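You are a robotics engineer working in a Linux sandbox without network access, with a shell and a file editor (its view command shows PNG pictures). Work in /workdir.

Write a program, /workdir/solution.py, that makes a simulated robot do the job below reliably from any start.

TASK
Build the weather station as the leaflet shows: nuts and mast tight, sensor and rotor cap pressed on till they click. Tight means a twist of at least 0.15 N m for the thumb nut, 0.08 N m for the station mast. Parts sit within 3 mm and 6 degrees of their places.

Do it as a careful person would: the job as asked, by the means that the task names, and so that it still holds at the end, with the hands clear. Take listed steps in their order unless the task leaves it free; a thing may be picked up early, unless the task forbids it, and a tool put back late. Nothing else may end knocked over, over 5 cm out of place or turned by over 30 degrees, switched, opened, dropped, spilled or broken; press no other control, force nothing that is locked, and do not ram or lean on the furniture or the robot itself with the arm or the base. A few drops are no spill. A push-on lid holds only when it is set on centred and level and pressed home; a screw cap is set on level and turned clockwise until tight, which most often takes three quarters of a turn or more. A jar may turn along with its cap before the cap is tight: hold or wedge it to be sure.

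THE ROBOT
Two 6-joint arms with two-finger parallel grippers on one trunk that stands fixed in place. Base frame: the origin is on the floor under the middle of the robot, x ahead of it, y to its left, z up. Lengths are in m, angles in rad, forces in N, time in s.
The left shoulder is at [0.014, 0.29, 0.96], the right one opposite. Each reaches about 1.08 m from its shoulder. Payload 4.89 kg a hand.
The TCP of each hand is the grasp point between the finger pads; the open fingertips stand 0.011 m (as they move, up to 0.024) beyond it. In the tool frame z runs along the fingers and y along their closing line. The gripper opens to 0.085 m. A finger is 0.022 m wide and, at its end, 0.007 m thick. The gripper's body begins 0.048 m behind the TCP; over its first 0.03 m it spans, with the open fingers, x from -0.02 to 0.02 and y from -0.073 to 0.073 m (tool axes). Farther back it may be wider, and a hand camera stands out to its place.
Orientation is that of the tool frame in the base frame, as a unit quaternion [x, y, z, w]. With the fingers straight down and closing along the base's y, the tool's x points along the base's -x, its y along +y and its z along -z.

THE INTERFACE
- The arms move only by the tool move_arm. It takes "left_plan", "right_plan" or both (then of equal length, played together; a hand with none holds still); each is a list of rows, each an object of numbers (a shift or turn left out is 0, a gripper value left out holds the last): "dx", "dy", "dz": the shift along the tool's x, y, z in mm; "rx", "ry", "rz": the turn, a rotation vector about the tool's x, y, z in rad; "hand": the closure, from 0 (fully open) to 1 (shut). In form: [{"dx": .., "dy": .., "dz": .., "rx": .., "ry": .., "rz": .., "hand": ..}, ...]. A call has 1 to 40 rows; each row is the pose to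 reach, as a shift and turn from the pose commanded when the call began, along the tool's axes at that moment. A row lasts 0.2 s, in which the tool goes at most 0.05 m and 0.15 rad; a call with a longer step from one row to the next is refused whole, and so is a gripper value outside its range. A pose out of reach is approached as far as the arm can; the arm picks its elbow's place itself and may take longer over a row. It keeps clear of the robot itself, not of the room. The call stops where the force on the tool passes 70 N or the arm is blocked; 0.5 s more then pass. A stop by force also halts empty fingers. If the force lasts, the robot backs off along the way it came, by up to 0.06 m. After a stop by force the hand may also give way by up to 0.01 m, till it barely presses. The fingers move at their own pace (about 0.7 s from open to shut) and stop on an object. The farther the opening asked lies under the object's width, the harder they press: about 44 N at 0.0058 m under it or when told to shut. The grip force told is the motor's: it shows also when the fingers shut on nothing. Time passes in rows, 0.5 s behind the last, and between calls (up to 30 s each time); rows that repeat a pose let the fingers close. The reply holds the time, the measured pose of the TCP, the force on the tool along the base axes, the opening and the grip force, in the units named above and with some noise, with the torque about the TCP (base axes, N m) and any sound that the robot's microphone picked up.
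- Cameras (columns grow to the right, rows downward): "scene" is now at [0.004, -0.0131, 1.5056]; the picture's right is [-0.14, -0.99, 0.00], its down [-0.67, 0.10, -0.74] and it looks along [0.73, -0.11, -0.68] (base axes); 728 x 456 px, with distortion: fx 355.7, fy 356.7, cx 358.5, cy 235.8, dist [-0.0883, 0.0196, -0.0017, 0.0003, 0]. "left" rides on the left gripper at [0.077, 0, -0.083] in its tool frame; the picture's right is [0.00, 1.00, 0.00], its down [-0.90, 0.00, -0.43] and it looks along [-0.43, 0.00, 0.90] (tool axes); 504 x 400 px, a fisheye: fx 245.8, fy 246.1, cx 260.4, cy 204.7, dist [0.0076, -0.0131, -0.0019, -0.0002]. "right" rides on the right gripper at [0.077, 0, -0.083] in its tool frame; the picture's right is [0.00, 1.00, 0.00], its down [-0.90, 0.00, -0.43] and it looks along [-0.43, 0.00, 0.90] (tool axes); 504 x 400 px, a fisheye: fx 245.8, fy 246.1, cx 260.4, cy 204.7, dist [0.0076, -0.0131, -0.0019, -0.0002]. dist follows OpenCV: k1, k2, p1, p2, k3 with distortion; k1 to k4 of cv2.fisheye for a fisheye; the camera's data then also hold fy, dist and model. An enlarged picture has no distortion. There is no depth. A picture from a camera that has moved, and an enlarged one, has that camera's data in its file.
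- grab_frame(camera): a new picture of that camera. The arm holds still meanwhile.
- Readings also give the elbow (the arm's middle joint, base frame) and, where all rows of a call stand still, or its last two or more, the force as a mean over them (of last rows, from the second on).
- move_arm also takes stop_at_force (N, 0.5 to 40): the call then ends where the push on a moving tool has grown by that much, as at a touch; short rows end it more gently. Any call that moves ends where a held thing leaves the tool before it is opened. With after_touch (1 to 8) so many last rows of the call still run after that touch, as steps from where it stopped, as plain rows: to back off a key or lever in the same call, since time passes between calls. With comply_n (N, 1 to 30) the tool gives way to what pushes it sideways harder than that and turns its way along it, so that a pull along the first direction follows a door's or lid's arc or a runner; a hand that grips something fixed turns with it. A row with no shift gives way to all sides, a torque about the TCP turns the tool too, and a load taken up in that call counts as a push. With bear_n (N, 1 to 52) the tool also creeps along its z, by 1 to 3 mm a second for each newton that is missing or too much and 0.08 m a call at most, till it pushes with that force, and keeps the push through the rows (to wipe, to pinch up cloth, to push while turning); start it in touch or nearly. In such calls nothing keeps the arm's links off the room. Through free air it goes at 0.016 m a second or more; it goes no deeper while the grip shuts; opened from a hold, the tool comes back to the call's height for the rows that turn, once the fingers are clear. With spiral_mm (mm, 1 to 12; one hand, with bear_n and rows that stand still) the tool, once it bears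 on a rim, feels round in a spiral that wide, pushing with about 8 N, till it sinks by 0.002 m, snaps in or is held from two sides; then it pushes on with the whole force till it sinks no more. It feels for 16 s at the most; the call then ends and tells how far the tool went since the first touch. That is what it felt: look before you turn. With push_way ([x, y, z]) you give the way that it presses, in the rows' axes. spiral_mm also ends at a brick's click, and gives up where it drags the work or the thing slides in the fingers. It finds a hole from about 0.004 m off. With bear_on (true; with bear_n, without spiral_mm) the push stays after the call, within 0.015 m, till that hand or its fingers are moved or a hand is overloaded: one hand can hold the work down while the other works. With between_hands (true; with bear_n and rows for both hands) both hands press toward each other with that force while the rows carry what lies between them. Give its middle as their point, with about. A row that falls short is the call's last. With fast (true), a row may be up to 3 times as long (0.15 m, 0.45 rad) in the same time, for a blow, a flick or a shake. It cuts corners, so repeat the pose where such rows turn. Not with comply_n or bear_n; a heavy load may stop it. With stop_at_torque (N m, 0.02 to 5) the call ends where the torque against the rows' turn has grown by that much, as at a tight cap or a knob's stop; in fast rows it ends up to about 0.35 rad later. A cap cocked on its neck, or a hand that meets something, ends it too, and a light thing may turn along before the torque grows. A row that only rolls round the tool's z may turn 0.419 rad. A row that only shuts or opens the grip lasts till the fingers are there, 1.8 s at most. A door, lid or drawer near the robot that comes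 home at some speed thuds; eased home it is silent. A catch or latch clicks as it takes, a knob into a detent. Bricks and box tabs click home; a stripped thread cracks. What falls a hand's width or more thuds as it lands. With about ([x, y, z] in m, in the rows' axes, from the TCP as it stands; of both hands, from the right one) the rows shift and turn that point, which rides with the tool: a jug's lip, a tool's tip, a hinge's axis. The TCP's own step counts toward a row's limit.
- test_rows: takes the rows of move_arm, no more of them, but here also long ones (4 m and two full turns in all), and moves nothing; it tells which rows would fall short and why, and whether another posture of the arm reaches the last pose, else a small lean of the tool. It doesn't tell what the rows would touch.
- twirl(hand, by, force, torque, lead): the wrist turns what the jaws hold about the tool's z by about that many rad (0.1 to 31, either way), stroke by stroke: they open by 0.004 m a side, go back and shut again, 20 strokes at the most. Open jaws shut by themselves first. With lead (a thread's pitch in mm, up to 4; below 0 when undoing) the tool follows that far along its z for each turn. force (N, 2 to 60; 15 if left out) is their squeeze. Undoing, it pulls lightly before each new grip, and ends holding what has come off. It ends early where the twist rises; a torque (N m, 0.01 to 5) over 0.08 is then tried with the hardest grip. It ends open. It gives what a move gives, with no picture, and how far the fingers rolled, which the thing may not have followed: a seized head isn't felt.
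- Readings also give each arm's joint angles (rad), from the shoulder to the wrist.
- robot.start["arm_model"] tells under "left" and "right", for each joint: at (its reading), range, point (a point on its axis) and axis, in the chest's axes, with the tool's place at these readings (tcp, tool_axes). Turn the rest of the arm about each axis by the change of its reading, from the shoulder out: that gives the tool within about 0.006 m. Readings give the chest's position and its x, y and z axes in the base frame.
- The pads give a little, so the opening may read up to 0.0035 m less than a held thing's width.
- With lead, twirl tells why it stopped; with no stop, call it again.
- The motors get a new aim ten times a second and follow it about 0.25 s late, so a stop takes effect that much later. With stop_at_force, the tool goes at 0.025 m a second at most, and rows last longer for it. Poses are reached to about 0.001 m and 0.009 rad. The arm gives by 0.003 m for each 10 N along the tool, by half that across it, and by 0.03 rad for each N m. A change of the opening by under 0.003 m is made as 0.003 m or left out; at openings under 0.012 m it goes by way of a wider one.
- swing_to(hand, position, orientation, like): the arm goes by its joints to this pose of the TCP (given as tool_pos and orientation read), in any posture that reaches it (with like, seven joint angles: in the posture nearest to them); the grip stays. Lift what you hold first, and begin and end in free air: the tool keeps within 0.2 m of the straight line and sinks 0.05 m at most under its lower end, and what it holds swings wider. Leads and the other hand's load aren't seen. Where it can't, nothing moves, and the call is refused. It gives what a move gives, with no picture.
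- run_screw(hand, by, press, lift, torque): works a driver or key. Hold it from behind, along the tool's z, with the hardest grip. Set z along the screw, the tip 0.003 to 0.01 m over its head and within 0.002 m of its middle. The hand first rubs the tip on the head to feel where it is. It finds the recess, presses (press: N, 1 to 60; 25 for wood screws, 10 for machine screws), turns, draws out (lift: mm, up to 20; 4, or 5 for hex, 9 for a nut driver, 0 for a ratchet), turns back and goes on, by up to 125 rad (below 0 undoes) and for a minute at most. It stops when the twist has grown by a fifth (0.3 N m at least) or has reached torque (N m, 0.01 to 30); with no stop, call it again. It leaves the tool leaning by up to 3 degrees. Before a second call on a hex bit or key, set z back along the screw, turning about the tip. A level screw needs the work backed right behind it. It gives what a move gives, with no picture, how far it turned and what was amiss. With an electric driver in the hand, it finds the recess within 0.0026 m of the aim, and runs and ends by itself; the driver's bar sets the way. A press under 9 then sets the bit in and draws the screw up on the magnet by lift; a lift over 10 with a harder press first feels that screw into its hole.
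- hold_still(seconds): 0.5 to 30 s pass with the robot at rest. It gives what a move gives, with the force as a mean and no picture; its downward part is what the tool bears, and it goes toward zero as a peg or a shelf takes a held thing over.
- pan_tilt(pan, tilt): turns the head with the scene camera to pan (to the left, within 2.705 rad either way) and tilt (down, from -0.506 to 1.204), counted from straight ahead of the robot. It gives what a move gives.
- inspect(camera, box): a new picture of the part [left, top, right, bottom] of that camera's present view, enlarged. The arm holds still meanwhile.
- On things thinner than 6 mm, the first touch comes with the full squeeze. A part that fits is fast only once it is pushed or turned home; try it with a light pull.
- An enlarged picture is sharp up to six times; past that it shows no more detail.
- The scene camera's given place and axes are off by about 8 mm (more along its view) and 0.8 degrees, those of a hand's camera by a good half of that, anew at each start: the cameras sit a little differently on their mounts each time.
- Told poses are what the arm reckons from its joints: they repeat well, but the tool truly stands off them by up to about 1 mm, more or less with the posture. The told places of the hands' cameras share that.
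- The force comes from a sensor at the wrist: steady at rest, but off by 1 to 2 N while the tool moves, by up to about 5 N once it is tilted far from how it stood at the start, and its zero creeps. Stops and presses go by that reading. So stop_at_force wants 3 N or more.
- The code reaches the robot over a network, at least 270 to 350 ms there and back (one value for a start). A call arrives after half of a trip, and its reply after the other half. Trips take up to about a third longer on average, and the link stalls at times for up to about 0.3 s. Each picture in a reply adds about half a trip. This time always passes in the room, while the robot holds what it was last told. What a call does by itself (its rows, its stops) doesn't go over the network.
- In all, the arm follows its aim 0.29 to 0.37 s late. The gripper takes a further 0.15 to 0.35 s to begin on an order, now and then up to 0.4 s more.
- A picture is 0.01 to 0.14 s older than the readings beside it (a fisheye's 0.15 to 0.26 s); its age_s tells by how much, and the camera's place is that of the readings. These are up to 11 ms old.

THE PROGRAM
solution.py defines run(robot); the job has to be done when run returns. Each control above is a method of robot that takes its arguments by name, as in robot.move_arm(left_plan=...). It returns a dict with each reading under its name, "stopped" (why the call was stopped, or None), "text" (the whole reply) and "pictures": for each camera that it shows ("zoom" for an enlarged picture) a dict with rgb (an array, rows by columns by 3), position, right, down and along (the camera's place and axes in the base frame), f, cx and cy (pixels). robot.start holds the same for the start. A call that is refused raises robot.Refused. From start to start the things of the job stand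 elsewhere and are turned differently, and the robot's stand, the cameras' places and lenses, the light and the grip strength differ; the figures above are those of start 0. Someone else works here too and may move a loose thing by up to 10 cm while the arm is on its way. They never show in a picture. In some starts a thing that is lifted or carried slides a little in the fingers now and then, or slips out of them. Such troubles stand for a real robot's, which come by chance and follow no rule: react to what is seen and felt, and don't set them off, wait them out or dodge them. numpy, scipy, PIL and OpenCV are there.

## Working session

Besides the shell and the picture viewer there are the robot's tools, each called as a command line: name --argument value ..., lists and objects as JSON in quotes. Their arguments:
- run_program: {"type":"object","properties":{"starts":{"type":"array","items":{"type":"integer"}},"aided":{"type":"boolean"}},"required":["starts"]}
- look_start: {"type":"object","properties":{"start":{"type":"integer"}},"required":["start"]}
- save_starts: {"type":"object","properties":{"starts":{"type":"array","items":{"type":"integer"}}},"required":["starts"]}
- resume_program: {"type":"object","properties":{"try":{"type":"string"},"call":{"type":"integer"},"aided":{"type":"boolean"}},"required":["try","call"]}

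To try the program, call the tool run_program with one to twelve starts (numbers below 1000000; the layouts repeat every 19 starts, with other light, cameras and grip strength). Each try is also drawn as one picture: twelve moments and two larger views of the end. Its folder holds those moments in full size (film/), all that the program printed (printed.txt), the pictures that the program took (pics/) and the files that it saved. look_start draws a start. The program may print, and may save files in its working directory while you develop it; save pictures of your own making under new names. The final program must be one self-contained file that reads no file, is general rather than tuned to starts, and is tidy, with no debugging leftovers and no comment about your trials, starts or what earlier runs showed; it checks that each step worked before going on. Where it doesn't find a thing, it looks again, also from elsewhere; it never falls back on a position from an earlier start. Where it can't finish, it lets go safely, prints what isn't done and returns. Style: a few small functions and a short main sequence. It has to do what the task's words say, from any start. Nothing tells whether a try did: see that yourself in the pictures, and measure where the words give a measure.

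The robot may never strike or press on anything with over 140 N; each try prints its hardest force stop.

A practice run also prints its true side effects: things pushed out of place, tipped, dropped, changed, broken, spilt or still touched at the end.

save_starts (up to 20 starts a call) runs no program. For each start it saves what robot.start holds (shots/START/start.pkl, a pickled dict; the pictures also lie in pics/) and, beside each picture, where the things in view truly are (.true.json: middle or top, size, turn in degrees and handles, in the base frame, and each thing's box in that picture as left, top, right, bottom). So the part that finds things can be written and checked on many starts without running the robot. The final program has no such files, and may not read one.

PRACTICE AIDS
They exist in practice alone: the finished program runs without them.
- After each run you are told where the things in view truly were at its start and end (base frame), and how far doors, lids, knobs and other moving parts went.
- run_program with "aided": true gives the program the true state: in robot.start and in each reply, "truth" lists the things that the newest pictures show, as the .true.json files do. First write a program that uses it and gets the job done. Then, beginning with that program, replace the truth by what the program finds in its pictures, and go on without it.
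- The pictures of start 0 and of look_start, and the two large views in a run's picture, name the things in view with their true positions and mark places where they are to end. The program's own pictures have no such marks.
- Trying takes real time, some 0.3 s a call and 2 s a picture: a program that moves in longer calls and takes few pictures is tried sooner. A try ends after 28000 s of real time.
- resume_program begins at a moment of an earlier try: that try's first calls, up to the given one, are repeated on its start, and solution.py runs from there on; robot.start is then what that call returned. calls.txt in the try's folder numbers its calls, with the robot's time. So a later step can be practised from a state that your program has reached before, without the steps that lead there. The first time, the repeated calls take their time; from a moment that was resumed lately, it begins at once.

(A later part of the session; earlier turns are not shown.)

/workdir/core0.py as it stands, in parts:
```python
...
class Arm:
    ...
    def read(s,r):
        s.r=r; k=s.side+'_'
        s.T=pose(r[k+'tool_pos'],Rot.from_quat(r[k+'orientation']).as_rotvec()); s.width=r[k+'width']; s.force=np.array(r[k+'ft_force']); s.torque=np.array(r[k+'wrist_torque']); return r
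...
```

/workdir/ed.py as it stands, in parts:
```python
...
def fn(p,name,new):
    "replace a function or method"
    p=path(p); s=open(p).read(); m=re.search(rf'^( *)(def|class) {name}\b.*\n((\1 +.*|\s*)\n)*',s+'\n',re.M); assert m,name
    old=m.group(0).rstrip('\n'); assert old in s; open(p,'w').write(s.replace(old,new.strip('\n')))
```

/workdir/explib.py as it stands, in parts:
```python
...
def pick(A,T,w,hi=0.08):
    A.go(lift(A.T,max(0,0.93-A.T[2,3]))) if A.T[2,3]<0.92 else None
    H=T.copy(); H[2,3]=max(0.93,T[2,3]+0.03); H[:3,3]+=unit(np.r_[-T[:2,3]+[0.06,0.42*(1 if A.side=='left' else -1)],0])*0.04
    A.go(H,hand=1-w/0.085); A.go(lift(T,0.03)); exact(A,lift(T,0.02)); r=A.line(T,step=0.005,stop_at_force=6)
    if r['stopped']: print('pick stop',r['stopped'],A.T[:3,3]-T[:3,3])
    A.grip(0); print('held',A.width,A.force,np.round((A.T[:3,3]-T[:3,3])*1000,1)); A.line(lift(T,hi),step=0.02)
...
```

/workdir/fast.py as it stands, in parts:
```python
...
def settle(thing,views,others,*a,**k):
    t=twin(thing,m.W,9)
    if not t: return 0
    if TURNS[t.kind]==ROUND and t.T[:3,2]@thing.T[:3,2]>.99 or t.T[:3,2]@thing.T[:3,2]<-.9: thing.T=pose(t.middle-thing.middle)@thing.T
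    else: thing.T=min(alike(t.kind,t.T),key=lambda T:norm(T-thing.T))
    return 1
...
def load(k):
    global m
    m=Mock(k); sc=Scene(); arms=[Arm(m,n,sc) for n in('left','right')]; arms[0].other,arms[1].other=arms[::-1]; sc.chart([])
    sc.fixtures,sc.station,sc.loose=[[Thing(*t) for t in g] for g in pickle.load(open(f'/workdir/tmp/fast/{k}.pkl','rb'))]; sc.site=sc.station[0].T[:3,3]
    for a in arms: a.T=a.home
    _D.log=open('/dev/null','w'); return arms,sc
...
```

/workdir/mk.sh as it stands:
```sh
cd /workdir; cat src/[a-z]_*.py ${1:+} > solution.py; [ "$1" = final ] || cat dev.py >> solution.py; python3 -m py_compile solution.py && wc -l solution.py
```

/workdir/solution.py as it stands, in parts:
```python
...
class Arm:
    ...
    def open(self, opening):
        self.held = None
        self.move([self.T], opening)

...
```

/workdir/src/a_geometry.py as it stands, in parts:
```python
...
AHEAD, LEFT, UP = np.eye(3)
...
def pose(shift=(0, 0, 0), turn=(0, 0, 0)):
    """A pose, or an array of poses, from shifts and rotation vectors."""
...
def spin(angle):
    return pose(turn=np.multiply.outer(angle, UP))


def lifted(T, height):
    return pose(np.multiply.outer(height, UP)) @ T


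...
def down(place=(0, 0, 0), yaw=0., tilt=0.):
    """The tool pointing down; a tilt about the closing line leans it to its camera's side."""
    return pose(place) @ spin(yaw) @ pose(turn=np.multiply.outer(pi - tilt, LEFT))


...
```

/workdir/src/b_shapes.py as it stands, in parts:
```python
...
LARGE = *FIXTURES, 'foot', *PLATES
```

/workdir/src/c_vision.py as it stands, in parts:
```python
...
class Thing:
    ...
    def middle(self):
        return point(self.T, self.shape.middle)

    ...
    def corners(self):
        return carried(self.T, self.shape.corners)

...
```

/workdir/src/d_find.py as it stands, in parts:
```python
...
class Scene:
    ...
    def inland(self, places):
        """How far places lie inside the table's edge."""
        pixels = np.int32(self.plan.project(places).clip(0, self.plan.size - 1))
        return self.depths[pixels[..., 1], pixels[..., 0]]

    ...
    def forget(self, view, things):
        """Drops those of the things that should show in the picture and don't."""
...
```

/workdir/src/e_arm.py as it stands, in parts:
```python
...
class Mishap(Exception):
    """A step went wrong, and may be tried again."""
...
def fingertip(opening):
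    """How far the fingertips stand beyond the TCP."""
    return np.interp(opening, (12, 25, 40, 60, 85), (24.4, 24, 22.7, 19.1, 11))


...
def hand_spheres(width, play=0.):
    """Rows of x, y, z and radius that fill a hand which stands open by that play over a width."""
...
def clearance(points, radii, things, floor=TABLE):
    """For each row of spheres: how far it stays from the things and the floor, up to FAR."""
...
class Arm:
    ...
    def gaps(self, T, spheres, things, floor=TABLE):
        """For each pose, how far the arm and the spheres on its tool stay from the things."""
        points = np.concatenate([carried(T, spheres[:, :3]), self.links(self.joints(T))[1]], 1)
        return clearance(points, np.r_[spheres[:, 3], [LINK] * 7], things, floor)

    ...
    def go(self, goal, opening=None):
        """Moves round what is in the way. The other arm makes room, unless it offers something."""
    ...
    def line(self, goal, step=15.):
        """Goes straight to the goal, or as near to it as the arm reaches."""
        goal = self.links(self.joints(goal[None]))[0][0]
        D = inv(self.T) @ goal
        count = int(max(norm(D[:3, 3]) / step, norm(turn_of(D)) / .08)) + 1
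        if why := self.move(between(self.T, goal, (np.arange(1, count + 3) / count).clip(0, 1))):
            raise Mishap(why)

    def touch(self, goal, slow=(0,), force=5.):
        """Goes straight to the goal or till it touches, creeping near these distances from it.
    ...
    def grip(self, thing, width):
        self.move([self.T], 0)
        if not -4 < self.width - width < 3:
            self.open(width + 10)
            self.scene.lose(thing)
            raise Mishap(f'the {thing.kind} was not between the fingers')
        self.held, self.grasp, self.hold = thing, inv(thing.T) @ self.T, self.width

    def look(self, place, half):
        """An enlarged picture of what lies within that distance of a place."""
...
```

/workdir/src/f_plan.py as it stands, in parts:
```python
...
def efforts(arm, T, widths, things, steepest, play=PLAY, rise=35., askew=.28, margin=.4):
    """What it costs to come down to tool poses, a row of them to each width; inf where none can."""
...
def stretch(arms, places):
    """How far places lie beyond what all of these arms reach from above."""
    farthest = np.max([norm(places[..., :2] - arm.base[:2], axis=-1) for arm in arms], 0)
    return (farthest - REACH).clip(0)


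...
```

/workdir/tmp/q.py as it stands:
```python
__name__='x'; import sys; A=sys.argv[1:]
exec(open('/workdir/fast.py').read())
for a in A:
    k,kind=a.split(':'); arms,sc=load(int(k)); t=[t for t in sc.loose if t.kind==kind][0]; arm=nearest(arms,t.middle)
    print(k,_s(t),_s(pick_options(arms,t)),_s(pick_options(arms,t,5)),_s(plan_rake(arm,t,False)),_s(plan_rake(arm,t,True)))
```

```bash
cd /workdir && cp -r src old/src_033pre && cat > tmp/e1.py <<'EOF'
from ed import *
fn('f','plan_rake','''
def plan_rake(arm, thing, on_top):
    """How to draw a part into the open, with the fingers behind it or pressed on top of it.

    Gives the tool's pose, its opening and its shift.
    """
    things, lengths, plans = arm.scene.things(but=thing), np.arange(10, 180, 10), []
    bottom, top = np.sort(thing.corners[:, 2])[[0, -1]]
    opening = 0. if on_top else 45. if thing.kind in LARGE else 12.
    for yaw, tilt in itertools.product(np.arange(0, 2 * pi, pi / 12), (0, .3, .5, .7, .9)):
        back, slack = spin(yaw)[:3, 0], 0 if on_top else 4 + (top - bottom) * np.tan(tilt)
        behind = thing.middle + back * (((thing.corners - thing.middle) @ back).max() + slack)
        tip = np.r_[thing.middle[:2], top] if on_top else np.r_[behind[:2], bottom + 2]
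        T = down(tip, yaw, tilt) @ pose((-11, 0, -fingertip(opening))) @ spin(np.array([0, pi]))
        efforts_there = efforts(arm, T[None], np.array([opening]), things, 1, play=0)[0]
        T, effort = T[efforts_there.argmin()], efforts_there.min()
        for veer in np.arange(0, 2 * pi, pi / 2)[:np.isfinite(effort) * (4 if on_top else 1)]:
            way = -spin(yaw + veer)[:3, 0]
            strokes, shifts = np.outer(lengths, way), np.outer((lengths - slack).clip(0), way)
            room = clearance(thing.corners + 15 * UP + shifts[:, None], 0, things)
            free = (clearance(thing.corners + 2 * UP + shifts[:, None], 0, things) > 1) & (
                arm.gaps(pose(strokes) @ T, hand_spheres(opening), things) > 0) & (
                arm.scene.inland(thing.middle + shifts) > thing.shape.radius + 30)
            cost = (effort + stretch([arm], thing.middle + shifts) / 10 - room / 3
                    + abs(lengths - slack - 50) / 50)
            plans += [(cost[k], T, opening, strokes[k])
                      for k in np.flatnonzero(np.cumprod(free) * (lengths > slack + 20))]
    return min(plans, key=lambda plan: plan[0])[1:] if plans else None
''')
fn('g','take','''
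def take(pick, k, thing, views):
    """Grips the thing in the k-th way, after a last look from just above it, and lifts it."""
    arm, scene, width = pick.arm, pick.arm.scene, pick.widths[k]
    grasp = pick.G[k]
    thing.T = pick.T[k] @ inv(grasp)
    scene.tried_grips.append(pick.T[k])
    arm.go(lifted(pick.T[k], 35), width + pick.play)
    view = arm.look(thing.middle, thing.shape.radius + 25)
    scene.forget(view, [thing])
    if thing not in scene.loose:
        raise Mishap(f'the {thing.kind} is no longer there')
    views = [old for old in views if old.camera is arm.camera] + [view]
    settle(thing, views, scene.things(), (1, 1, 1, .001, .001, .01))
    goal = thing.T @ grasp
    arm.line(lifted(goal, 25))
    if arm.touch(goal) > 3:
        raise Mishap(f'the fingers met something beside the {thing.kind}')
    scene.loose.remove(thing)
    arm.grip(thing, width)
    scene.tried_grips.pop()
    arm.line(lifted(arm.T, 25), 10)
''')
EOF
python tmp/e1.py; grep -n "failed_grips" src/*.py dev.py mock.py fast.py; sed -i 's/tried_grips/failed_grips/' src/g_hands.py; ./mk.sh; OMP_NUM_THREADS=1 python tmp/q.py 317:cup 380:cup; cat src/d_find.py | sed -n 150,356p
```

```text
src/d_find.py:185:        self.lost, self.failed_grips, self.used_spots = set(), [], []
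src/f_plan.py:56:    for failed in arm.scene.failed_grips:
2086 solution.py
317 cup(688.2,-446.0,14.4 up0.00) (left:0 right:2) (left:0 right:10) ([675.8,-426.0,34.4 lean0.00] 12.00 [18.1, -67.6, -0.0]) ([678.0,-471.1,49.6 lean0.00] 0.00 [-48.3, 12.9, -0.0])
380 cup(735.4,-464.7,15.0 up0.00) (left:0 right:225) (left:0 right:258) ([769.8,-453.8,34.4 lean0.00] 12.00 [-43.3, 25.0, -0.0]) ([752.1,-440.3,51.1 lean0.00] 0.00 [-48.3, 12.9, -0.0])
    finds[2:] = sorted(finds[2:], key=lambda find: -find[0])[:3]
    for find in finds if close else ():
        thing, lean = find[1], wobble(find[1].kind)
        settle(thing, views, others, (2, 2, 3, lean, lean, .03), (3, 3, 4, .12, .12, .08))
        if thing.kind == 'hub':
            find_sockets(thing, views, others)
        find[0] = merit(*find[1:])
    for _, thing, *_ in sorted(finds, key=lambda find: -find[0]):
        surer = [other for other in others if other.credit > thing.credit]
        if thing.credit > .6 and not any(overlap(thing, other) for other in surer):
            return thing


def guide(thing, view, colours, others, reach=25.):
    """The thing as this one picture alone would place it."""
    copy = Thing(thing.kind, thing.T)
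    colour_match(copy, view, colours, int(reach * view.scale(copy.middle)))
    fit(copy, [view], others, (5, 5, 8, .02, .02, .05), reaches=(8, 6, 4, 3))
    return copy


class Scene:
    """The table top and the things on it; the station is the foot and what has been put on it."""

    def __init__(self):
        overhead = dict(rgb=np.zeros((260, 560, 3)), position=(.9, -.15, 30.74), right=-LEFT,
                        down=-AHEAD, along=-UP, f=1e4, cx=280, cy=130)
        self.plan = View(overhead, Camera())
        self.fixtures, self.station, self.loose = [], [], []
        self.depths, self.site, self.last_seen, self.gone = None, None, {}, []
        self.upset = {'sensor', 'spacer', 'collar', 'cup'}
        self.begin_step()

    def begin_step(self):
        """A step keeps track of the kinds it lost, the grips that failed and the spots it used."""
        self.lost, self.failed_grips, self.used_spots = set(), [], []

    def things(self, but=None):
        return [t for t in self.fixtures + self.station + self.loose if t is not but]

    def admit(self, thing, group):
        self.loose[:] = [other for other in self.loose if not overlap(thing, other)]
        group.append(thing)

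    def lose(self, thing):
        """Notes that a part has got away: it may lie in any way, and even on the station."""
        self.upset.add(thing.kind)
        self.lost.add(thing.kind)
        self.last_seen[thing.kind] = thing.middle
        self.gone.append(thing.middle)

    def on_station(self, place):
        return bool(self.station) and all(abs(point(inv(self.station[0].T), place)[:2]) < (83, 63))

    def floor(self):
        """The height above which a hand meets nothing that may have been overlooked."""
        return TABLE + (30 if any(thing.kind == 'mast' for thing in self.things()) else 125)

    def chart(self, views):
        """Finds the table top, the leaflet and the boards in pictures of all of it."""
        colours = self.flattened(views)
        top = cv2.morphologyEx(np.uint8(colours['grass'] < 0), cv2.MORPH_OPEN, np.ones((25, 25)))
        top = cv2.morphologyEx(top, cv2.MORPH_CLOSE, np.ones((15, 15)))
        self.depths = 3 * cv2.distanceTransform(np.pad(top[1:-1, 1:-1], 1), cv2.DIST_L2, 3)
        self.fixtures, self.loose = [], []
        for kind in FIXTURES:
            self.fixtures.append(self.fixture(kind, colours, views))
            colours['wood'][self.plan.paint(self.fixtures[-1:]) > 0] = -1

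    def flattened(self, views):
        """Colour pictures of the table as from far above, 3 mm to the pixel."""
        rows, columns = np.indices((260, 560))
        places = np.dstack([1290 - 3. * rows, 690 - 3. * columns, np.full(rows.shape, TABLE + 4)])
        colours = {c: np.full(rows.shape, unseen, np.float32)
                   for c, unseen in dict(wood=-.5, white=0, grass=1).items()}
        nearest = np.inf
        for view in views:
            pixels, seen = np.float32(view.project(places)), view.colours()
            seen.update(wood=seen['wood'] + .5, white=seen['white'].clip(0) - seen['table'].clip(0))
            distance = np.where(view.holds(pixels), norm(places - view.eye, axis=2), np.inf)
            better, nearest = distance < nearest, np.minimum(distance, nearest)
            for c in colours:
                colours[c][better] = cv2.remap(seen[c], pixels, None, cv2.INTER_LINEAR)[better]
        return colours

    def fixture(self, kind, colours, views):
        """The leaflet, which faces the robot, or one of the boards that the parts came on."""
        rough = guesses({kind: [UPRIGHT]}, self.plan, colours, self.plan.centre, TABLE * UP, 230)
        options = [Thing(kind, T) for T in rough[0][2].T @ spin(np.array([0, pi]))
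                   if kind != 'leaflet' or T[0, 0] >= 0]
        if kind == 'leaflet':
            options = [Thing(kind, options[0].T @ spin(yaw)) for yaw in (-.3, -.15, 0, .15, .3)]
        for thing in options:
            fit(thing, views, self.fixtures, (9, 9, .1, 1e-4, 1e-4, .1),
                reaches=(16, 12, 8, 6, 4, 3))
        return max(options, key=lambda thing: agreement(thing, views, self.fixtures)[0])

    def inland(self, places):
        """How far places lie inside the table's edge."""
        pixels = np.int32(self.plan.project(places).clip(0, self.plan.size - 1))
        return self.depths[pixels[..., 1], pixels[..., 0]]

    def sought(self, colour):
        """The kinds that a patch of that colour may be, with the ways in which they may lie."""
        known = [thing.kind for thing in self.station]
        known += [thing.kind for thing in self.loose if thing.kind in ('foot', 'mast')]
        return {kind: RESTS[kind] + PERCHES.get(kind, []) if kind in self.upset else [UPRIGHT]
                for kind in SIGNS[colour] if known.count(kind) < KIT[kind]}

    def forget(self, view, things):
        """Drops those of the things that should show in the picture and don't."""
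        colours = view.colours()
        for thing in [t for t in things if view.holds(view.project(t.corners)).all()]:
            copy, others = Thing(thing.kind, thing.T), self.things(but=thing)
            if len(view.edges(copy, others)[0]) > .6 * len(view.edges(copy, [])[0]) > 0:
                score, own = colour_match(copy, view, colours, int(4 * view.scale(copy.middle)))
                if score < .15 * own and agreement(thing, [view], others)[0] < .3:
                    self.loose.remove(thing)
                    self.gone.append(thing.middle)

    def discover(self, view, signs=SIGNS):
        """Adds the things that show in the picture and are not yet known."""
        colours = unexplained(view, self.things())
        for colour in signs:
            tried = []
            while self.sought(colour) and (
                    new := [b for b in blobs(view, colours[colour]) if b[1:3] not in tried]):
                pixel, size, count, whole = new[0]
                tried.append((size, count))
                base = ground(view, pixel, supports(self.things(), ()))
                scale = view.scale(base)
                kinds = {kind: rests for kind, rests in self.sought(colour).items()
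                         if count > SIGNS[colour][kind] * scale ** 2
                         and size < 7 * SHAPES[kind].radius * scale
                         and (kind in self.lost or not self.on_station(base))}
                if whole and self.inland(base) > 0 and (thing := identify(
                        kinds, [view], colours, pixel, int(size * .4) + 6, self.things())):
                    if view.holds(view.project(thing.middle), 20):
                        self.admit(thing, self.loose)
                    explain(view, colours, [thing])

    def locate(self, thing, views):
        """Tells from two close views, the first from above, what the thing is and how it lies."""
        self.loose.remove(thing)
        others, kinds, finds = self.things(), self.sought(SIGN[thing.kind]), []
        for raised, order in itertools.product((False, True), (views, views[::-1])):
            pixel, reach = order[0].project(thing.middle), int(10 * order[0].scale(thing.middle))
            colours = unexplained(order[0], others)
            if find := identify(kinds, order, colours, pixel, reach, others, raised):
                find.credit = .5 + agreement(find, views, others)[0]
                finds.append(find)
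                if find.credit > 1:
                    break
        if not finds:
            return None if self.on_station(thing.middle) else self.discover(views[0])
        thing = max(finds, key=lambda find: find.credit)
        thing.T = lifted(thing.T, max(TABLE - thing.corners[:, 2].min(), 0))
        if TURNS[thing.kind] == ROUND:
            thing.T = thing.T @ spin(np.arctan2(thing.T[2, 1], thing.T[2, 0]))
        self.admit(thing, self.loose)
        return thing

    def move_station(self, host, before):
        """What was put on after the host goes along with it."""
        for rider in self.station[self.station.index(host) + 1:]:
            rider.T = host.T @ inv(before) @ rider.T

    def sight(self, host, view):
        """Finds anew where a part of the station is. Gives how well the picture bears that out."""
        before = host.T
        share = settle(host, [view], self.station, (1.2, 1.2, .7, .001, .001, .01))
        host.T = lifted(host.T, before[2, 3] - host.T[2, 3])
        self.move_station(host, before)
        return share

    def follow_rotor(self, hub, view):
        """Finds how the hub has turned on its spindle: roughly by its cups, then by its sockets."""
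        before, cups = hub.T, sum(thing.kind == 'cup' for thing in self.station)
        if cups:
            block = box(np.arange(-4, 12), np.arange(-5, 6), [8])
            blocks = carried(SOCKETS[:cups], block).reshape(-1, 3)
            turns = before @ spin(np.arange(-pi, pi, .02))
            hub.T = turns[view.share_of('yellow', carried(turns, blocks)).argmax()]
            self.move_station(hub, before)
        before = hub.T
        find_sockets(hub, [view], self.station, .15 if cups else 1)
        self.move_station(hub, before)

    def refind_station(self, view):
        """Follows the station if it has been shifted."""
        foot = self.station[0]
        if agreement(foot, [view], self.station)[0] < .35:
            before, reach = foot.T, int(110 * view.scale(foot.middle))
            if found := identify({'foot': [UPRIGHT]}, [view], view.colours(),
                                 view.project(foot.middle), reach, self.fixtures):
                foot.T = max(alike('foot', found.T), key=lambda T: T[:3, 0] @ before[:3, 0])
                self.move_station(foot, before)


def find_sockets(hub, views, others, reach=1.):
    """Turns the hub about its axis to where its sockets show."""
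    results = []
    for T in hub.T @ spin(np.arange(-reach, reach + .01, .1)):
        hub.T = T
        fit(hub, views, others, (.5, .5, .3, .001, .001, .1), T, reaches=(6, 4, 3))
        results.append((agreement(hub, views, others)[0], hub.T))
    hub.T = max(results, key=lambda result: result[0])[1]
```

```bash
cd /workdir && (OMP_NUM_THREADS=1 python fast.py 422 317 > tmp/f0.txt 2>&1 & OMP_NUM_THREADS=1 python fast.py 382 380 231 > tmp/f1.txt 2>&1; wait); cat tmp/f0.txt tmp/f1.txt
```

```text
422 OK on:20 t 1541 cpu 42 relay 1 side 1 the cup slipped.x2 | no free way. 
317 OK on:20 t 1449 cpu 50 relay 4 side 0  
382 OK on:20 t 1468 cpu 57 relay 4 side 0 the sensor slipped. 
380 OK on:20 t 1654 cpu 52 relay 4 side 0 the louvre slipped. | the hub slipped. | the cup slipped.x3 ['dragged cup']
231 OK on:20 t 1469 cpu 41 relay 3 side 0  ["HIT {'hand hits vane[87.0, 8.0, -102.0, 24.0]'}"]
```

```bash
cd /workdir && ./mk.sh final && awk 'length>100' solution.py | wc -l && python - <<'EOF'
import re,ast
s=open('/workdir/solution.py').read()
t=ast.parse(s)
names=[n.name for n in ast.walk(t) if isinstance(n,(ast.FunctionDef,ast.ClassDef))]
for n in ast.walk(t):
    if isinstance(n,ast.Assign) and n.col_offset==0:
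        for x in ast.walk(n.targets[0]):
            if isinstance(x,ast.Name): names.append(x.id)
print([n for n in names if len(re.findall(r'\b'+n+r'\b',s))<2])
EOF
cp solution.py old/final_033.py; cp -r src old/src_033; ./mk.sh; (OMP_NUM_THREADS=1 timeout 550 python mock.py 1 2>&1 | tail -5 & OMP_NUM_THREADS=1 timeout 550 python mock.py 14 2>&1 | tail -5; wait); ./mk.sh final; cmp solution.py old/final_033.py
```

```text
1974 solution.py
0
['run']
2086 solution.py
14 on:20 cpu 127 The weather station is built. | calls 601 t 1457 cpu 127 mem 342 []
1 on:20 cpu 130 The weather station is built. | calls 604 t 1467 cpu 130 mem 361 ["HIT {'hand hits spacer[-7.0, 36.0, -34.0, 12.0]'}", "HIT {'hand hits spacer[-7.0, 30.0, -34.0, 12.0]'}"]
1974 solution.py
```

```bash
cd /workdir && tail -25 mock.py; ls -t tmp/*.txt tmp/mock* 2>/dev/null | head
```

```text
                        t.T=resting(t.kind,RESTS[t.kind][s.rng.integers(len(RESTS[t.kind]))],s.rng.random()*6.3,np.r_[T[:2,3]+s.rng.normal(0,50,2),TABLE]).T
                        if any(b.kind in BOARDS and (abs(point(inv(b.T),t.middle)[:2])<b.shape.solids[0][:,:2].max(0)-5).all() for b in s.W): t.T=lifted(t.T,8.6)
                        if t.T[0,3]>600 and norm(np.r_[t.T[0,3]-14,abs(t.T[1,3])-290,212])<1085 and min(min(o.distance(carried(t.T,t.shape.points)).min(),t.distance(carried(o.T,o.shape.points)).min()) for o in s.W if o is not t and norm(o.middle-t.middle)<o.shape.radius+t.shape.radius+5 or o.kind=='leaflet')>.5: break
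                    s.note('slip',_s(t)); return s.reply('the held thing left the tool','thud')
            if stop_at_force and not h and min(abs(s.w[a]-45),abs(s.w[a]-12))<.01:
                for t in s.W:
                    if t.kind in KIT and A.gaps(T[None],hand_spheres(s.w[a]),[t],0)[0]<0: t.T=pose((T-P)[:3,3]*(1,1,0))@t.T
            sp=hand_spheres(s.w[a]); others=[t for t in s.W if not(h and t is h[0])]+hand_things(s.T[b:='left' if a=='right' else 'right'],s.w[b])
            if not h and stop_at_force and s.w[a]<1 and A.gaps(T[None],sp,others)[0]<0: return s.reply('force')
            if A.gaps(T[None],sp,others)[0]<-.5: hit|={'hand hits '+t.kind+str(sp[(t.distance(carried(T,sp[:,:3]))-sp[:,3]).argmin()].round().tolist()) for t in others if A.gaps(T[None],sp,[t],0)[0]<-.5} or {'hand hits table'}
            if h and not stop_at_force: hit|={f'{h[0].kind} hits '+t.kind for t in others if norm(t.middle-h[0].middle)<t.shape.radius+h[0].shape.radius and t.kind!='finger' and t.distance(carried(h[0].T,h[0].shape.points[::5])).min()<-1.5}
        if hit: s.note('HIT',hit)
        return s.reply()
    def hold_still(s,seconds): s.tq+=.02; return s.reply()
    def twirl(s,hand,by,lead,torque,**k):
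        s.t+=100; s.w[hand]=dict(nut=32,mast=14)[s.station[-1].kind]; t=s.station[-1]; d={'nut':5.4,'mast':4}[t.kind]; t.T=lifted(t.T,-d); s.T[hand]=lifted(s.T[hand],-d)
        return s.reply('the twist at the wrist rose to the torque asked for')
if __name__=='__main__':
    import os
    for k in map(int,sys.argv[1:]):
        m=Mock(k,float(os.environ.get('SLIP',0))); t0=time.process_time(); buf=io.StringIO()
        with contextlib.redirect_stdout(buf): run(m,f'/workdir/tmp/mock{k}.txt',None,None)
        bad=collections.Counter(n for n in m.notes if not n.startswith(('seated','slip')))
        out=buf.getvalue().split('\n'); out=[f'{l}x{n}' if n>1 else l for l,n in collections.Counter(out).items() if l]
        print(k,f'on:{len(m.station)} cpu {time.process_time()-t0:.0f}',' | '.join(out).replace('Trying again: ','')[-900:],list(bad)[:6],flush=True)
tmp/mock1.txt
tmp/mock1.txt
tmp/mock14.txt
tmp/mock14.txt
tmp/f1.txt
tmp/f0.txt
tmp/g0.txt
tmp/mock36.txt
tmp/mock36.txt
tmp/ob.txt
```

```bash
cd /workdir && grep -n -B14 -A8 HIT tmp/mock1.txt | cut -c1-230
```

```text
307- 245  490.1  70.8         = touch left [882.1,299.9,22.7 lean0.00] -> 5.03
308- 247  493.1  70.8     > find  spacer
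309- 247  493.1  70.8       > examine  spacer(875.0,292.1,7.5 up0.00 c1.37)
310- 251  499.9  71.9           settle spacer(883.1,299.7,2.3 up-0.00 c0.72) (v249 v251) moved [-0.6, -0.1, -6.1] turn [-0.0, 0.0, -0.6] share 0.43
311- 251  499.9  72.1           settle spacer(875.1,307.8,7.8 up0.00 c1.23) (v249 v251) moved [-0.0, -0.0, 0.1] turn [-0.0, 0.0, -0.0] share 0.85
312- 251  499.9  72.3           settle spacer(875.1,292.0,7.5 up-0.00 c1.24) (v249 v251) moved [-0.0, -0.0, 0.1] turn [-0.0, 0.0, -0.0] share 0.86
313- 251  499.9  72.6           settle spacer(867.0,300.5,3.7 up-0.00 c0.65) (v249 v251) moved [0.7, 0.2, -2.5] turn [0.0, -0.0, -0.5] share 0.44
314- 251  499.9  72.8           settle spacer(873.6,292.3,6.5 up0.07 c0.59) (v249 v251) moved [0.2, 0.1, -0.3] turn [4.0, -9.5, 27.7] share 0.44
315- 251  499.9  72.8           locate +spacer(875.1,292.0,7.5 up-0.00 c1.36) -spacer(875.0,292.1,7.5 up0.00 c1.37)
316- 251  499.9  72.8       < examine -> (spacer(875.1,292.0,7.5 up-0.00 c1.36) (v249 v251))
317- 251  499.9  72.8     < find -> (spacer(875.1,292.0,7.5 up-0.00 c1.36) (v249 v251))
318- 251  499.9  73.7     = best_pair (left:145 right:0) (left:75 right:75) -> (left:145 left:75 322)
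319- 251  499.9  73.7     > take left:145 322 spacer(875.1,292.0,7.5 up-0.00 c1.36) (v249 v251)
320- 253  504.0  74.2         settle spacer(875.0,291.9,7.7 up-0.00 c1.36) (v249 v251 v253) moved [-0.1, -0.1, 0.2] turn [-0.0, 0.0, 0.0] share 0.87
321: 254  505.5  74.2       MOCK HIT {'hand hits spacer[-7.0, 36.0, -34.0, 12.0]'}
322- 255  508.0  74.2         [move_arm left {'stop_at_force': 5.0}] z=23.9 w=25.0 F=[0, 0, 0] 
323- 255  508.0  74.2       = touch left [875.1,317.5,23.9 lean1.05] -> 0.07
324: 255  508.0  74.3       MOCK HIT {'hand hits spacer[-7.0, 30.0, -34.0, 12.0]'}
325- 257  511.2  74.3   < bring -> left
326- 258  516.7  74.5   > check_grasp left
327- 259  516.7  75.0       settle spacer(683.8,-166.7,137.2 up1.00) (v259) moved [0.0, -0.0, -0.0] turn [0.1, 0.6, -0.0] share 0.92
328- 259  516.7  75.0   < check_grasp -> v259
329- 259  516.7  75.0     settle foot(688.9,-129.2,-0.2 up1.00 c1.44) (v259) moved [0.1, -0.1, -0.2] turn [-0.0, 0.0, 0.0] share 0.97
330- 259  516.7  75.0   > lower left spacer#8 [667.7,-164.8,119.6 lean0.53]
331- 261  523.1  75.1       [move_arm left {'stop_at_force': 5.0}] z=119.6 w=14.2 F=[0, 0, 0] 
332- 261  523.1  75.1     = touch left [667.7,-164.8,119.6 lean0.53] -> 0.05
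```

```bash
cd /workdir && sed -n 268,308p tmp/mock1.txt | cut -c1-250; grep -n "spacer(" tmp/mock1.txt | grep -E "discover|forget" | cut -c1-400 | head -20; python - <<'EOF'
import json,glob
f=glob.glob('/workdir/shots/1/**/*scene*.true.json',recursive=True)[0]
d=json.load(open(f))
for t in (d if isinstance(d,list) else d.get('things',[])):
    if 'spacer' in str(t.get('name')): print(t)
EOF
```

```text
 223  451.5  64.0   > check_grasp left
 224  451.5  64.6       settle louvre(688.3,-129.2,136.1 up1.00) (v224) moved [0.1, -0.1, -0.1] turn [-0.0, 0.0, 0.1] share 0.90
 224  451.5  64.6   < check_grasp -> v224
 224  451.5  64.7     settle foot(689.0,-129.2,-0.3 up1.00 c1.44) (v224) moved [0.1, -0.0, -0.3] turn [0.0, -0.0, -0.2] share 0.91
 224  451.5  64.7   > lower left louvre#7 [689.0,-129.2,96.3 lean0.00]
 226  458.3  64.8       [move_arm left {'stop_at_force': 5.0}] z=96.1 w=53.4 F=[0, 0, 0] force
 226  458.3  64.8     = touch left [689.0,-129.2,93.3 lean0.00] -> 2.84
 226  458.3  64.8   < lower -> True
 226  458.3  64.8   MOCK seated louvre off 0.2 drop 0.0
 229  461.9  65.3     settle louvre(688.9,-129.1,73.9 up1.00) (v229) moved [-0.1, 0.1, -0.1] turn [-0.0, 0.0, 0.2] share 0.86
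 229  461.9  65.4   = is_seated  louvre#7 (v229) -> True
 229  461.9  65.4 > mount  spacer#8 07:17:10
 229  461.9  65.4   > look_over  spacer#8
 231  464.0  65.9       settle foot(688.9,-129.1,-0.3 up1.00 c1.44) (v231) moved [-0.1, 0.1, -0.3] turn [-0.0, -0.0, 0.2] share 0.97
 231  464.0  65.9   < look_over -> False
 231  464.0  65.9   > bring  spacer#8
 231  464.0  65.9     > find  spacer
 231  464.0  65.9       > examine  spacer(966.8,205.6,7.4 up-0.00 c1.20)
 235  470.0  66.9           settle spacer(974.6,219.7,7.7 up-0.00 c1.07) (v233 v235) moved [-0.1, -0.2, -0.1] turn [-0.0, 0.0, 1.1] share 0.84
 235  470.0  67.1           settle spacer(966.9,205.7,7.7 up0.00 c1.02) (v233 v235) moved [0.2, 0.3, 0.2] turn [-0.0, 0.0, 0.7] share 0.87
 235  470.0  67.3           settle spacer(963.4,216.4,14.1 up-0.00 c0.76) (v233 v235) moved [0.5, -0.5, 5.9] turn [0.0, 0.0, 0.1] share 0.52
 235  470.0  67.6           settle spacer(977.5,208.3,2.2 up0.00 c0.76) (v233 v235) moved [-0.9, -0.0, -4.3] turn [0.0, 0.0, -0.2] share 0.50
 235  470.0  67.8           settle spacer(975.2,219.2,10.8 up-0.03 c0.54) (v233 v235) moved [-0.8, -0.2, 3.0] turn [2.5, -1.4, 33.8] share 0.50
 235  470.0  67.8           locate +spacer(966.9,205.7,7.7 up0.00 c1.37) -spacer(966.8,205.6,7.4 up-0.00 c1.20)
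 235  470.0  67.8       < examine -> (spacer(966.9,205.7,7.7 up0.00 c1.37) (v233 v235))
 235  470.0  67.8     < find -> (spacer(966.9,205.7,7.7 up0.00 c1.37) (v233 v235))
 235  470.0  68.6     = best_pair (left:58 right:0) (left:75 right:75) -> None
 235  470.0  68.6     > relay  spacer(966.9,205.7,7.7 up0.00 c1.37) (v233 v235) (left) (left:75 right:75)
 235  470.0  69.8       = best_pair (left:58 right:0) (left:56 right:0) -> (left:58 left:56 465)
 235  470.0  69.8       = plan_relay spacer(966.9,205.7,7.7 up0.00 c1.37) (left:58 right:0) (left) (left:75 right:75) -> (left:58 left:56 465)
 235  470.0  69.8       > take left:58 465 spacer(966.9,205.7,7.7 up0.00 c1.37) (v233 v235)
 237  476.0  70.3           settle spacer(966.9,205.7,7.4 up-0.00 c1.37) (v233 v235 v237) moved [-0.0, 0.0, -0.3] turn [-0.0, 0.0, 0.2] share 0.89
 239  480.0  70.3           [move_arm left {'stop_at_force': 5.0}] z=28.8 w=26.0 F=[0, 0, 0] 
 239  480.0  70.3         = touch left [972.1,212.1,28.8 lean0.26] -> 0.08
 241  483.2  70.4       > set_down left [875.0,292.0,8.4 lean1.57]
 242  485.9  70.4         > check_grasp left
 243  485.9  70.8             settle spacer(874.9,292.1,38.6 up-0.00) (v243) moved [-0.1, 0.0, 0.1] turn [-0.1, 0.1, 0.7] share 0.80
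 243  485.9  70.8         < check_grasp -> v243
 245  490.1  70.8           [move_arm left {'stop_at_force': 5.0}] z=27.7 w=15.7 F=[0, 0, 0] force
 245  490.1  70.8         = touch left [882.1,299.9,22.7 lean0.00] -> 5.03
 247  493.1  70.8     > find  spacer
15:  56  112.0  15.5     discover +nut(625.3,137.4,-0.0 up1.00 c1.25) +spacer(836.9,63.0,0.0 up1.00 c1.20) +spacer(827.1,153.0,15.4 up0.00 c1.16) +spacer(676.2,125.4,0.0 up1.00 c1.16)
16:  56  112.0  16.0     discover +vane(999.1,-73.6,-0.1 up1.00 c1.20) +spacer(966.8,205.6,7.4 up-0.00 c1.20) +spacer(1030.7,80.8,-0.0 up1.00 c1.17)
17:  56  112.0  16.4     discover +nut(981.9,292.6,-0.0 up1.00 c1.28) +spacer(837.8,359.4,0.0 up1.00 c1.19)
{'name': 'shield spacer', 'centre': [0.675, 0.125, 0.748], 'size': [0.015, 0.015, 0.016], 'yaw': -15.0, 'tilt': 0, 'foot_top_z': [0.74, 0.756], 'box': [279, 260, 285, 266]}
{'name': 'shield spacer', 'centre': [1.031, 0.082, 0.748], 'size': [0.015, 0.015, 0.016], 'yaw': 156.0, 'tilt': 0, 'foot_top_z': [0.74, 0.756]}
{'name': 'shield spacer', 'centre': [0.828, 0.148, 0.756], 'size': [0.015, 0.015, 0.016], 'yaw': -165.0, 'tilt': 0, 'foot_top_z': [0.748, 0.764], 'box': [274, 224, 279, 230]}
{'name': 'shield spacer', 'centre': [0.967, 0.215, 0.748], 'size': [0.015, 0.015, 0.016], 'yaw': 81.0, 'tilt': 0, 'foot_top_z': [0.74, 0.756]}
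{'name': 'shield spacer', 'centre': [0.839, 0.064, 0.748], 'size': [0.015, 0.015, 0.016], 'yaw': 53.0, 'tilt': 0, 'foot_top_z': [0.74, 0.756], 'box': [299, 221, 304, 228]}
{'name': 'shield spacer', 'centre': [0.838, 0.358, 0.748], 'size': [0.015, 0.015, 0.016], 'yaw': -146.0, 'tilt': 0, 'foot_top_z': [0.74, 0.756], 'box': [210, 229, 216, 236]}
```

```bash
cd /workdir && grep -n -E "\(83[6-9]\.[0-9],3[56]" tmp/mock1.txt | cut -c1-200; grep -n "> take.*spacer" tmp/mock1.txt | cut -c1-150; sed -n 1,75p mock.py | cut -c1-260
```

```text
17:  56  112.0  16.4     discover +nut(981.9,292.6,-0.0 up1.00 c1.28) +spacer(837.8,359.4,0.0 up1.00 c1.19)
343: 266  529.4  76.8       > examine  spacer(837.8,359.4,0.0 up1.00 c1.19)
349: 270  536.2  78.8           locate +spacer(840.1,358.7,8.0 up1.00 c1.37) -spacer(837.8,359.4,0.0 up1.00 c1.19)
86:  96  191.0  29.5     > take left:40 228 spacer(836.8,62.9,0.1 up1.00 c1.38) (v94 v96)
118: 115  225.5  34.9     > take right:40 36 spacer(676.3,125.3,0.1 up1.00 c1.37) (v113 v115)
182: 156  309.4  47.0       > take left:150 42 spacer(826.9,152.8,16.4 up0.00 c1.27) (v154 v156)
203: 174  346.5  52.0     > take right:144 322 spacer(789.1,53.1,7.6 up0.00 c1.38) (v172 v174)
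235: 196  397.2  58.1     > take left:12 298 spacer(1030.7,80.8,0.0 up1.00 c1.32) (v194 v196)
298: 235  470.0  69.8       > take left:58 465 spacer(966.9,205.7,7.7 up0.00 c1.37) (v233 v235)
319: 251  499.9  73.7     > take left:145 322 spacer(875.1,292.0,7.5 up-0.00 c1.36) (v249 v251)
353: 270  536.2  80.0     > take left:90 60 spacer(840.1,358.7,8.0 up1.00 c1.37) (v268 v270)
import sys,pickle,time,io
exec(open('/workdir/lib.py').read())
exec(compile(open('/workdir/dev.py').read(),'/workdir/dev.py','exec'))
def world(k):
    g=pickle.load(open('/workdir/tmp/good.pkl','rb'))[k]; h=pickle.load(open('/workdir/tmp/things.pkl','rb'))[k]
    W=[Thing(a,T) for a,T in g]
    for a,T in h:
        if a=='spacer' and sum(t.kind==a for t in W)<6 and all(norm(t.T[:3,3]-T[:3,3])>15 for t in W): W.append(Thing(a,T))
    for t in W:
        if t.T[2,2]>.98 and t.kind in KIT and t.kind not in('vane','cup'):
            t.T=pose(np.r_[t.T[:2,3],TABLE+8*(t.T[2,3]>744 and t.kind not in PLATES)])@spin(turn_of(t.T)[2])
        t.T=lifted(t.T,max(TABLE-t.corners[:,2].min(),0))
        while t.kind in KIT and min(o.distance(carried(t.T,t.shape.points)).min() for o in W if o.kind in FIXTURES)<-1 and t.kind!='mast': t.T=lifted(t.T,.5)
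    return W
import os
FLIP={e.split(':')[0]:int(e.split(':')[1]) for e in os.environ.get('FLIP','').split(',') if e}
def _flip(name,a,k):
    if name=='mount' and (kind:=a[1].kind) in FLIP:
        r=FLIP.pop(kind)
        for t in [t for t in m.W if t.kind==kind]:
            t.T=resting(kind,(RESTS[kind]+PERCHES.get(kind,[]))[r],m.rng.random()*6,np.r_[t.middle[:2],t.corners[:,2].min()]).T
            _D.scene.loose[:]=[o for o in _D.scene.loose if norm(o.middle-t.middle)>15]; _D.scene.lose(t); _D.scene.lost.clear()
        raise Mishap('flipped')
_D.hook=_flip
BASE=np.array([90.,76,61])
def rgb_of(c):
    c=dict(brass='wood',steel='white',sky='white',dim='grey').get(c,c); a,b,l=COLOURS[c][0]
    return (BASE+4)*np.exp(np.array([a+l,l,b+l]))-4
LIGHT=unit(np.array([.3,.4,1]))
def render(C,f,c,size,things,rng):
    w,h=size; u,v=np.meshgrid(np.arange(w),np.arange(h)); D=np.float32(np.dstack([(u-c[0])/f,(v-c[1])/f,np.ones((h,w))])@C[:3,:3].T); E=C[:3,3]
    depth=(TABLE-E[2])/np.minimum(D[...,2],-1e-3); P=E+D*depth[...,None]
    on=(P[...,0]>545)&(P[...,0]<1200)&(P[...,1]>-850)&(P[...,1]<450)
    im=np.where(on[...,None],BASE*(1+.04*np.sin(P[...,0]/3))[...,None],rgb_of('grass')).astype(np.float32)
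    for t in things:
        B=inv(t.T); e=point(B,E)
        for j,(V,Q,col) in enumerate(zip(t.shape.solids,t.shape.planes,t.shape.colours)):
            L=carried(inv(C)@t.T,V)
            if L[:,2].max()<5: continue
            px=c+f*L[:,:2]/np.maximum(L[:,2:],5); a=np.clip(px.min(0)-1,0,size).astype(int); b=np.clip(px.max(0)+2,0,size).astype(int)
            if (b-a).min()<1: continue
            sl=np.s_[a[1]:b[1],a[0]:b[0]]; d=np.float32(D[sl]@B[:3,:3].T)
            st=np.float32(Q[:,:3]@e+Q[:,3]); rate=d@np.float32(Q[:,:3].T)+1e-9; s=-st/rate
            en=np.where(rate<0,s,-1e9); k=en.argmax(2); en=en.max(2); lv=np.where(rate>0,s,1e9).min(2)
            hit=(en<lv)&(en>0)&(en<depth[sl])
            if not hit.any(): continue
            N=Q[k[hit],:3]; X=e+d[hit]*en[hit][:,None]
            shade=.62+.42*np.clip(N@t.T[:3,:3].T@LIGHT,-.2,1)
            colr=rgb_of(col)*shade[:,None]*(.8 if col in('steel','dim') else 1)*(.6 if t.kind in('finger','palm','wrist') else 1)
            for Ln in t.shape.lines:
                m=Ln.mean(0); n=unit(np.cross(Ln[1]-Ln[0],Ln[2]-Ln[1])); ins=abs((X-m)@n)<.2
                if ins.any():
                    out=np.cross(np.roll(Ln,-1,0)-Ln,n); ins[ins]=((X[ins][:,None]-Ln)*out).sum(2).max(1)<0; colr[ins]*=.45 if t.kind!='cup' else .75
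            if t.kind=='foot' and j==0: colr[(abs(X[:,0])<45)&(abs(X[:,1]+44)<6)&(X[:,0]%6<2.5)&(X[:,2]>13)]=200
            im[sl][hit]=colr; depth[sl][hit]=en[hit]
    return np.uint8(np.clip(cv2.GaussianBlur(im,(0,0),.7)+rng.normal(0,2,im.shape),0,255))
class Mock:
    class Refused(Exception): pass
    def __init__(s,k,slip=0,someone=0):
        s.rng=np.random.default_rng(k); s.W=world(k%19); s.t=0; s.tq=0; s.slip=slip; s.someone=someone; s.station=[]; s.notes=[]
        s.T=dict(left=down((550,105,1055)),right=down((537,-407,1049))); s.w=dict(left=85.,right=85.); s.held=dict(left=None,right=None)
        s.E={a:pose(s.rng.normal(0,2.5,3),s.rng.normal(0,.005,3)) for a in s.T}
        lens=dict(f=246.,cx=260.4,cy=204.7,rgb=np.zeros((400,504,3),np.uint8)); s.start=s.reply(); s.start['pictures']=dict(left=lens,right=lens)
        s.arm={a:object.__new__(Arm) for a in s.T}
        for a,A in s.arm.items(): A.side=1 if a=='left' else -1; A.base=np.array([60.,420*A.side,960])
        s.foot=next(t for t in s.W if t.kind=='foot')
    def note(s,*a): _say('MOCK',*a); s.notes.append(' '.join(map(str,a)))
    def reply(s,stopped=None,heard=None,pictures={}):
        s.t+=.9; r=dict(t=s.t,stopped=stopped,heard=heard,pictures=pictures,text='\n'.join(x for x in(stopped,heard) if x))
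        for a in s.T: r.update({a+'_tool_pos':(s.T[a][:3,3]/1000).round(4).tolist(),a+'_orientation':Rotation.from_matrix(s.T[a][:3,:3]).as_quat().round(3).tolist(),a+'_width':round(s.w[a]/1000,4),a+'_ft_force':[0,0,0],a+'_wrist_torque':[0,0,s.tq]})
        return r
    def inspect(s,camera,box):
        l,t,r,b=box
        if r-l<8 or b-t<8: raise s.Refused('bad box')
        a=(np.array([[l,t],[r,t],[l,b],[r,b],[(l+r)/2,t],[(l+r)/2,b],[l,(t+b)/2],[r,(t+b)/2]])-(260.4,204.7))/246; th=norm(a,axis=1,keepdims=True); q=unit(a)*np.tan(th)
```

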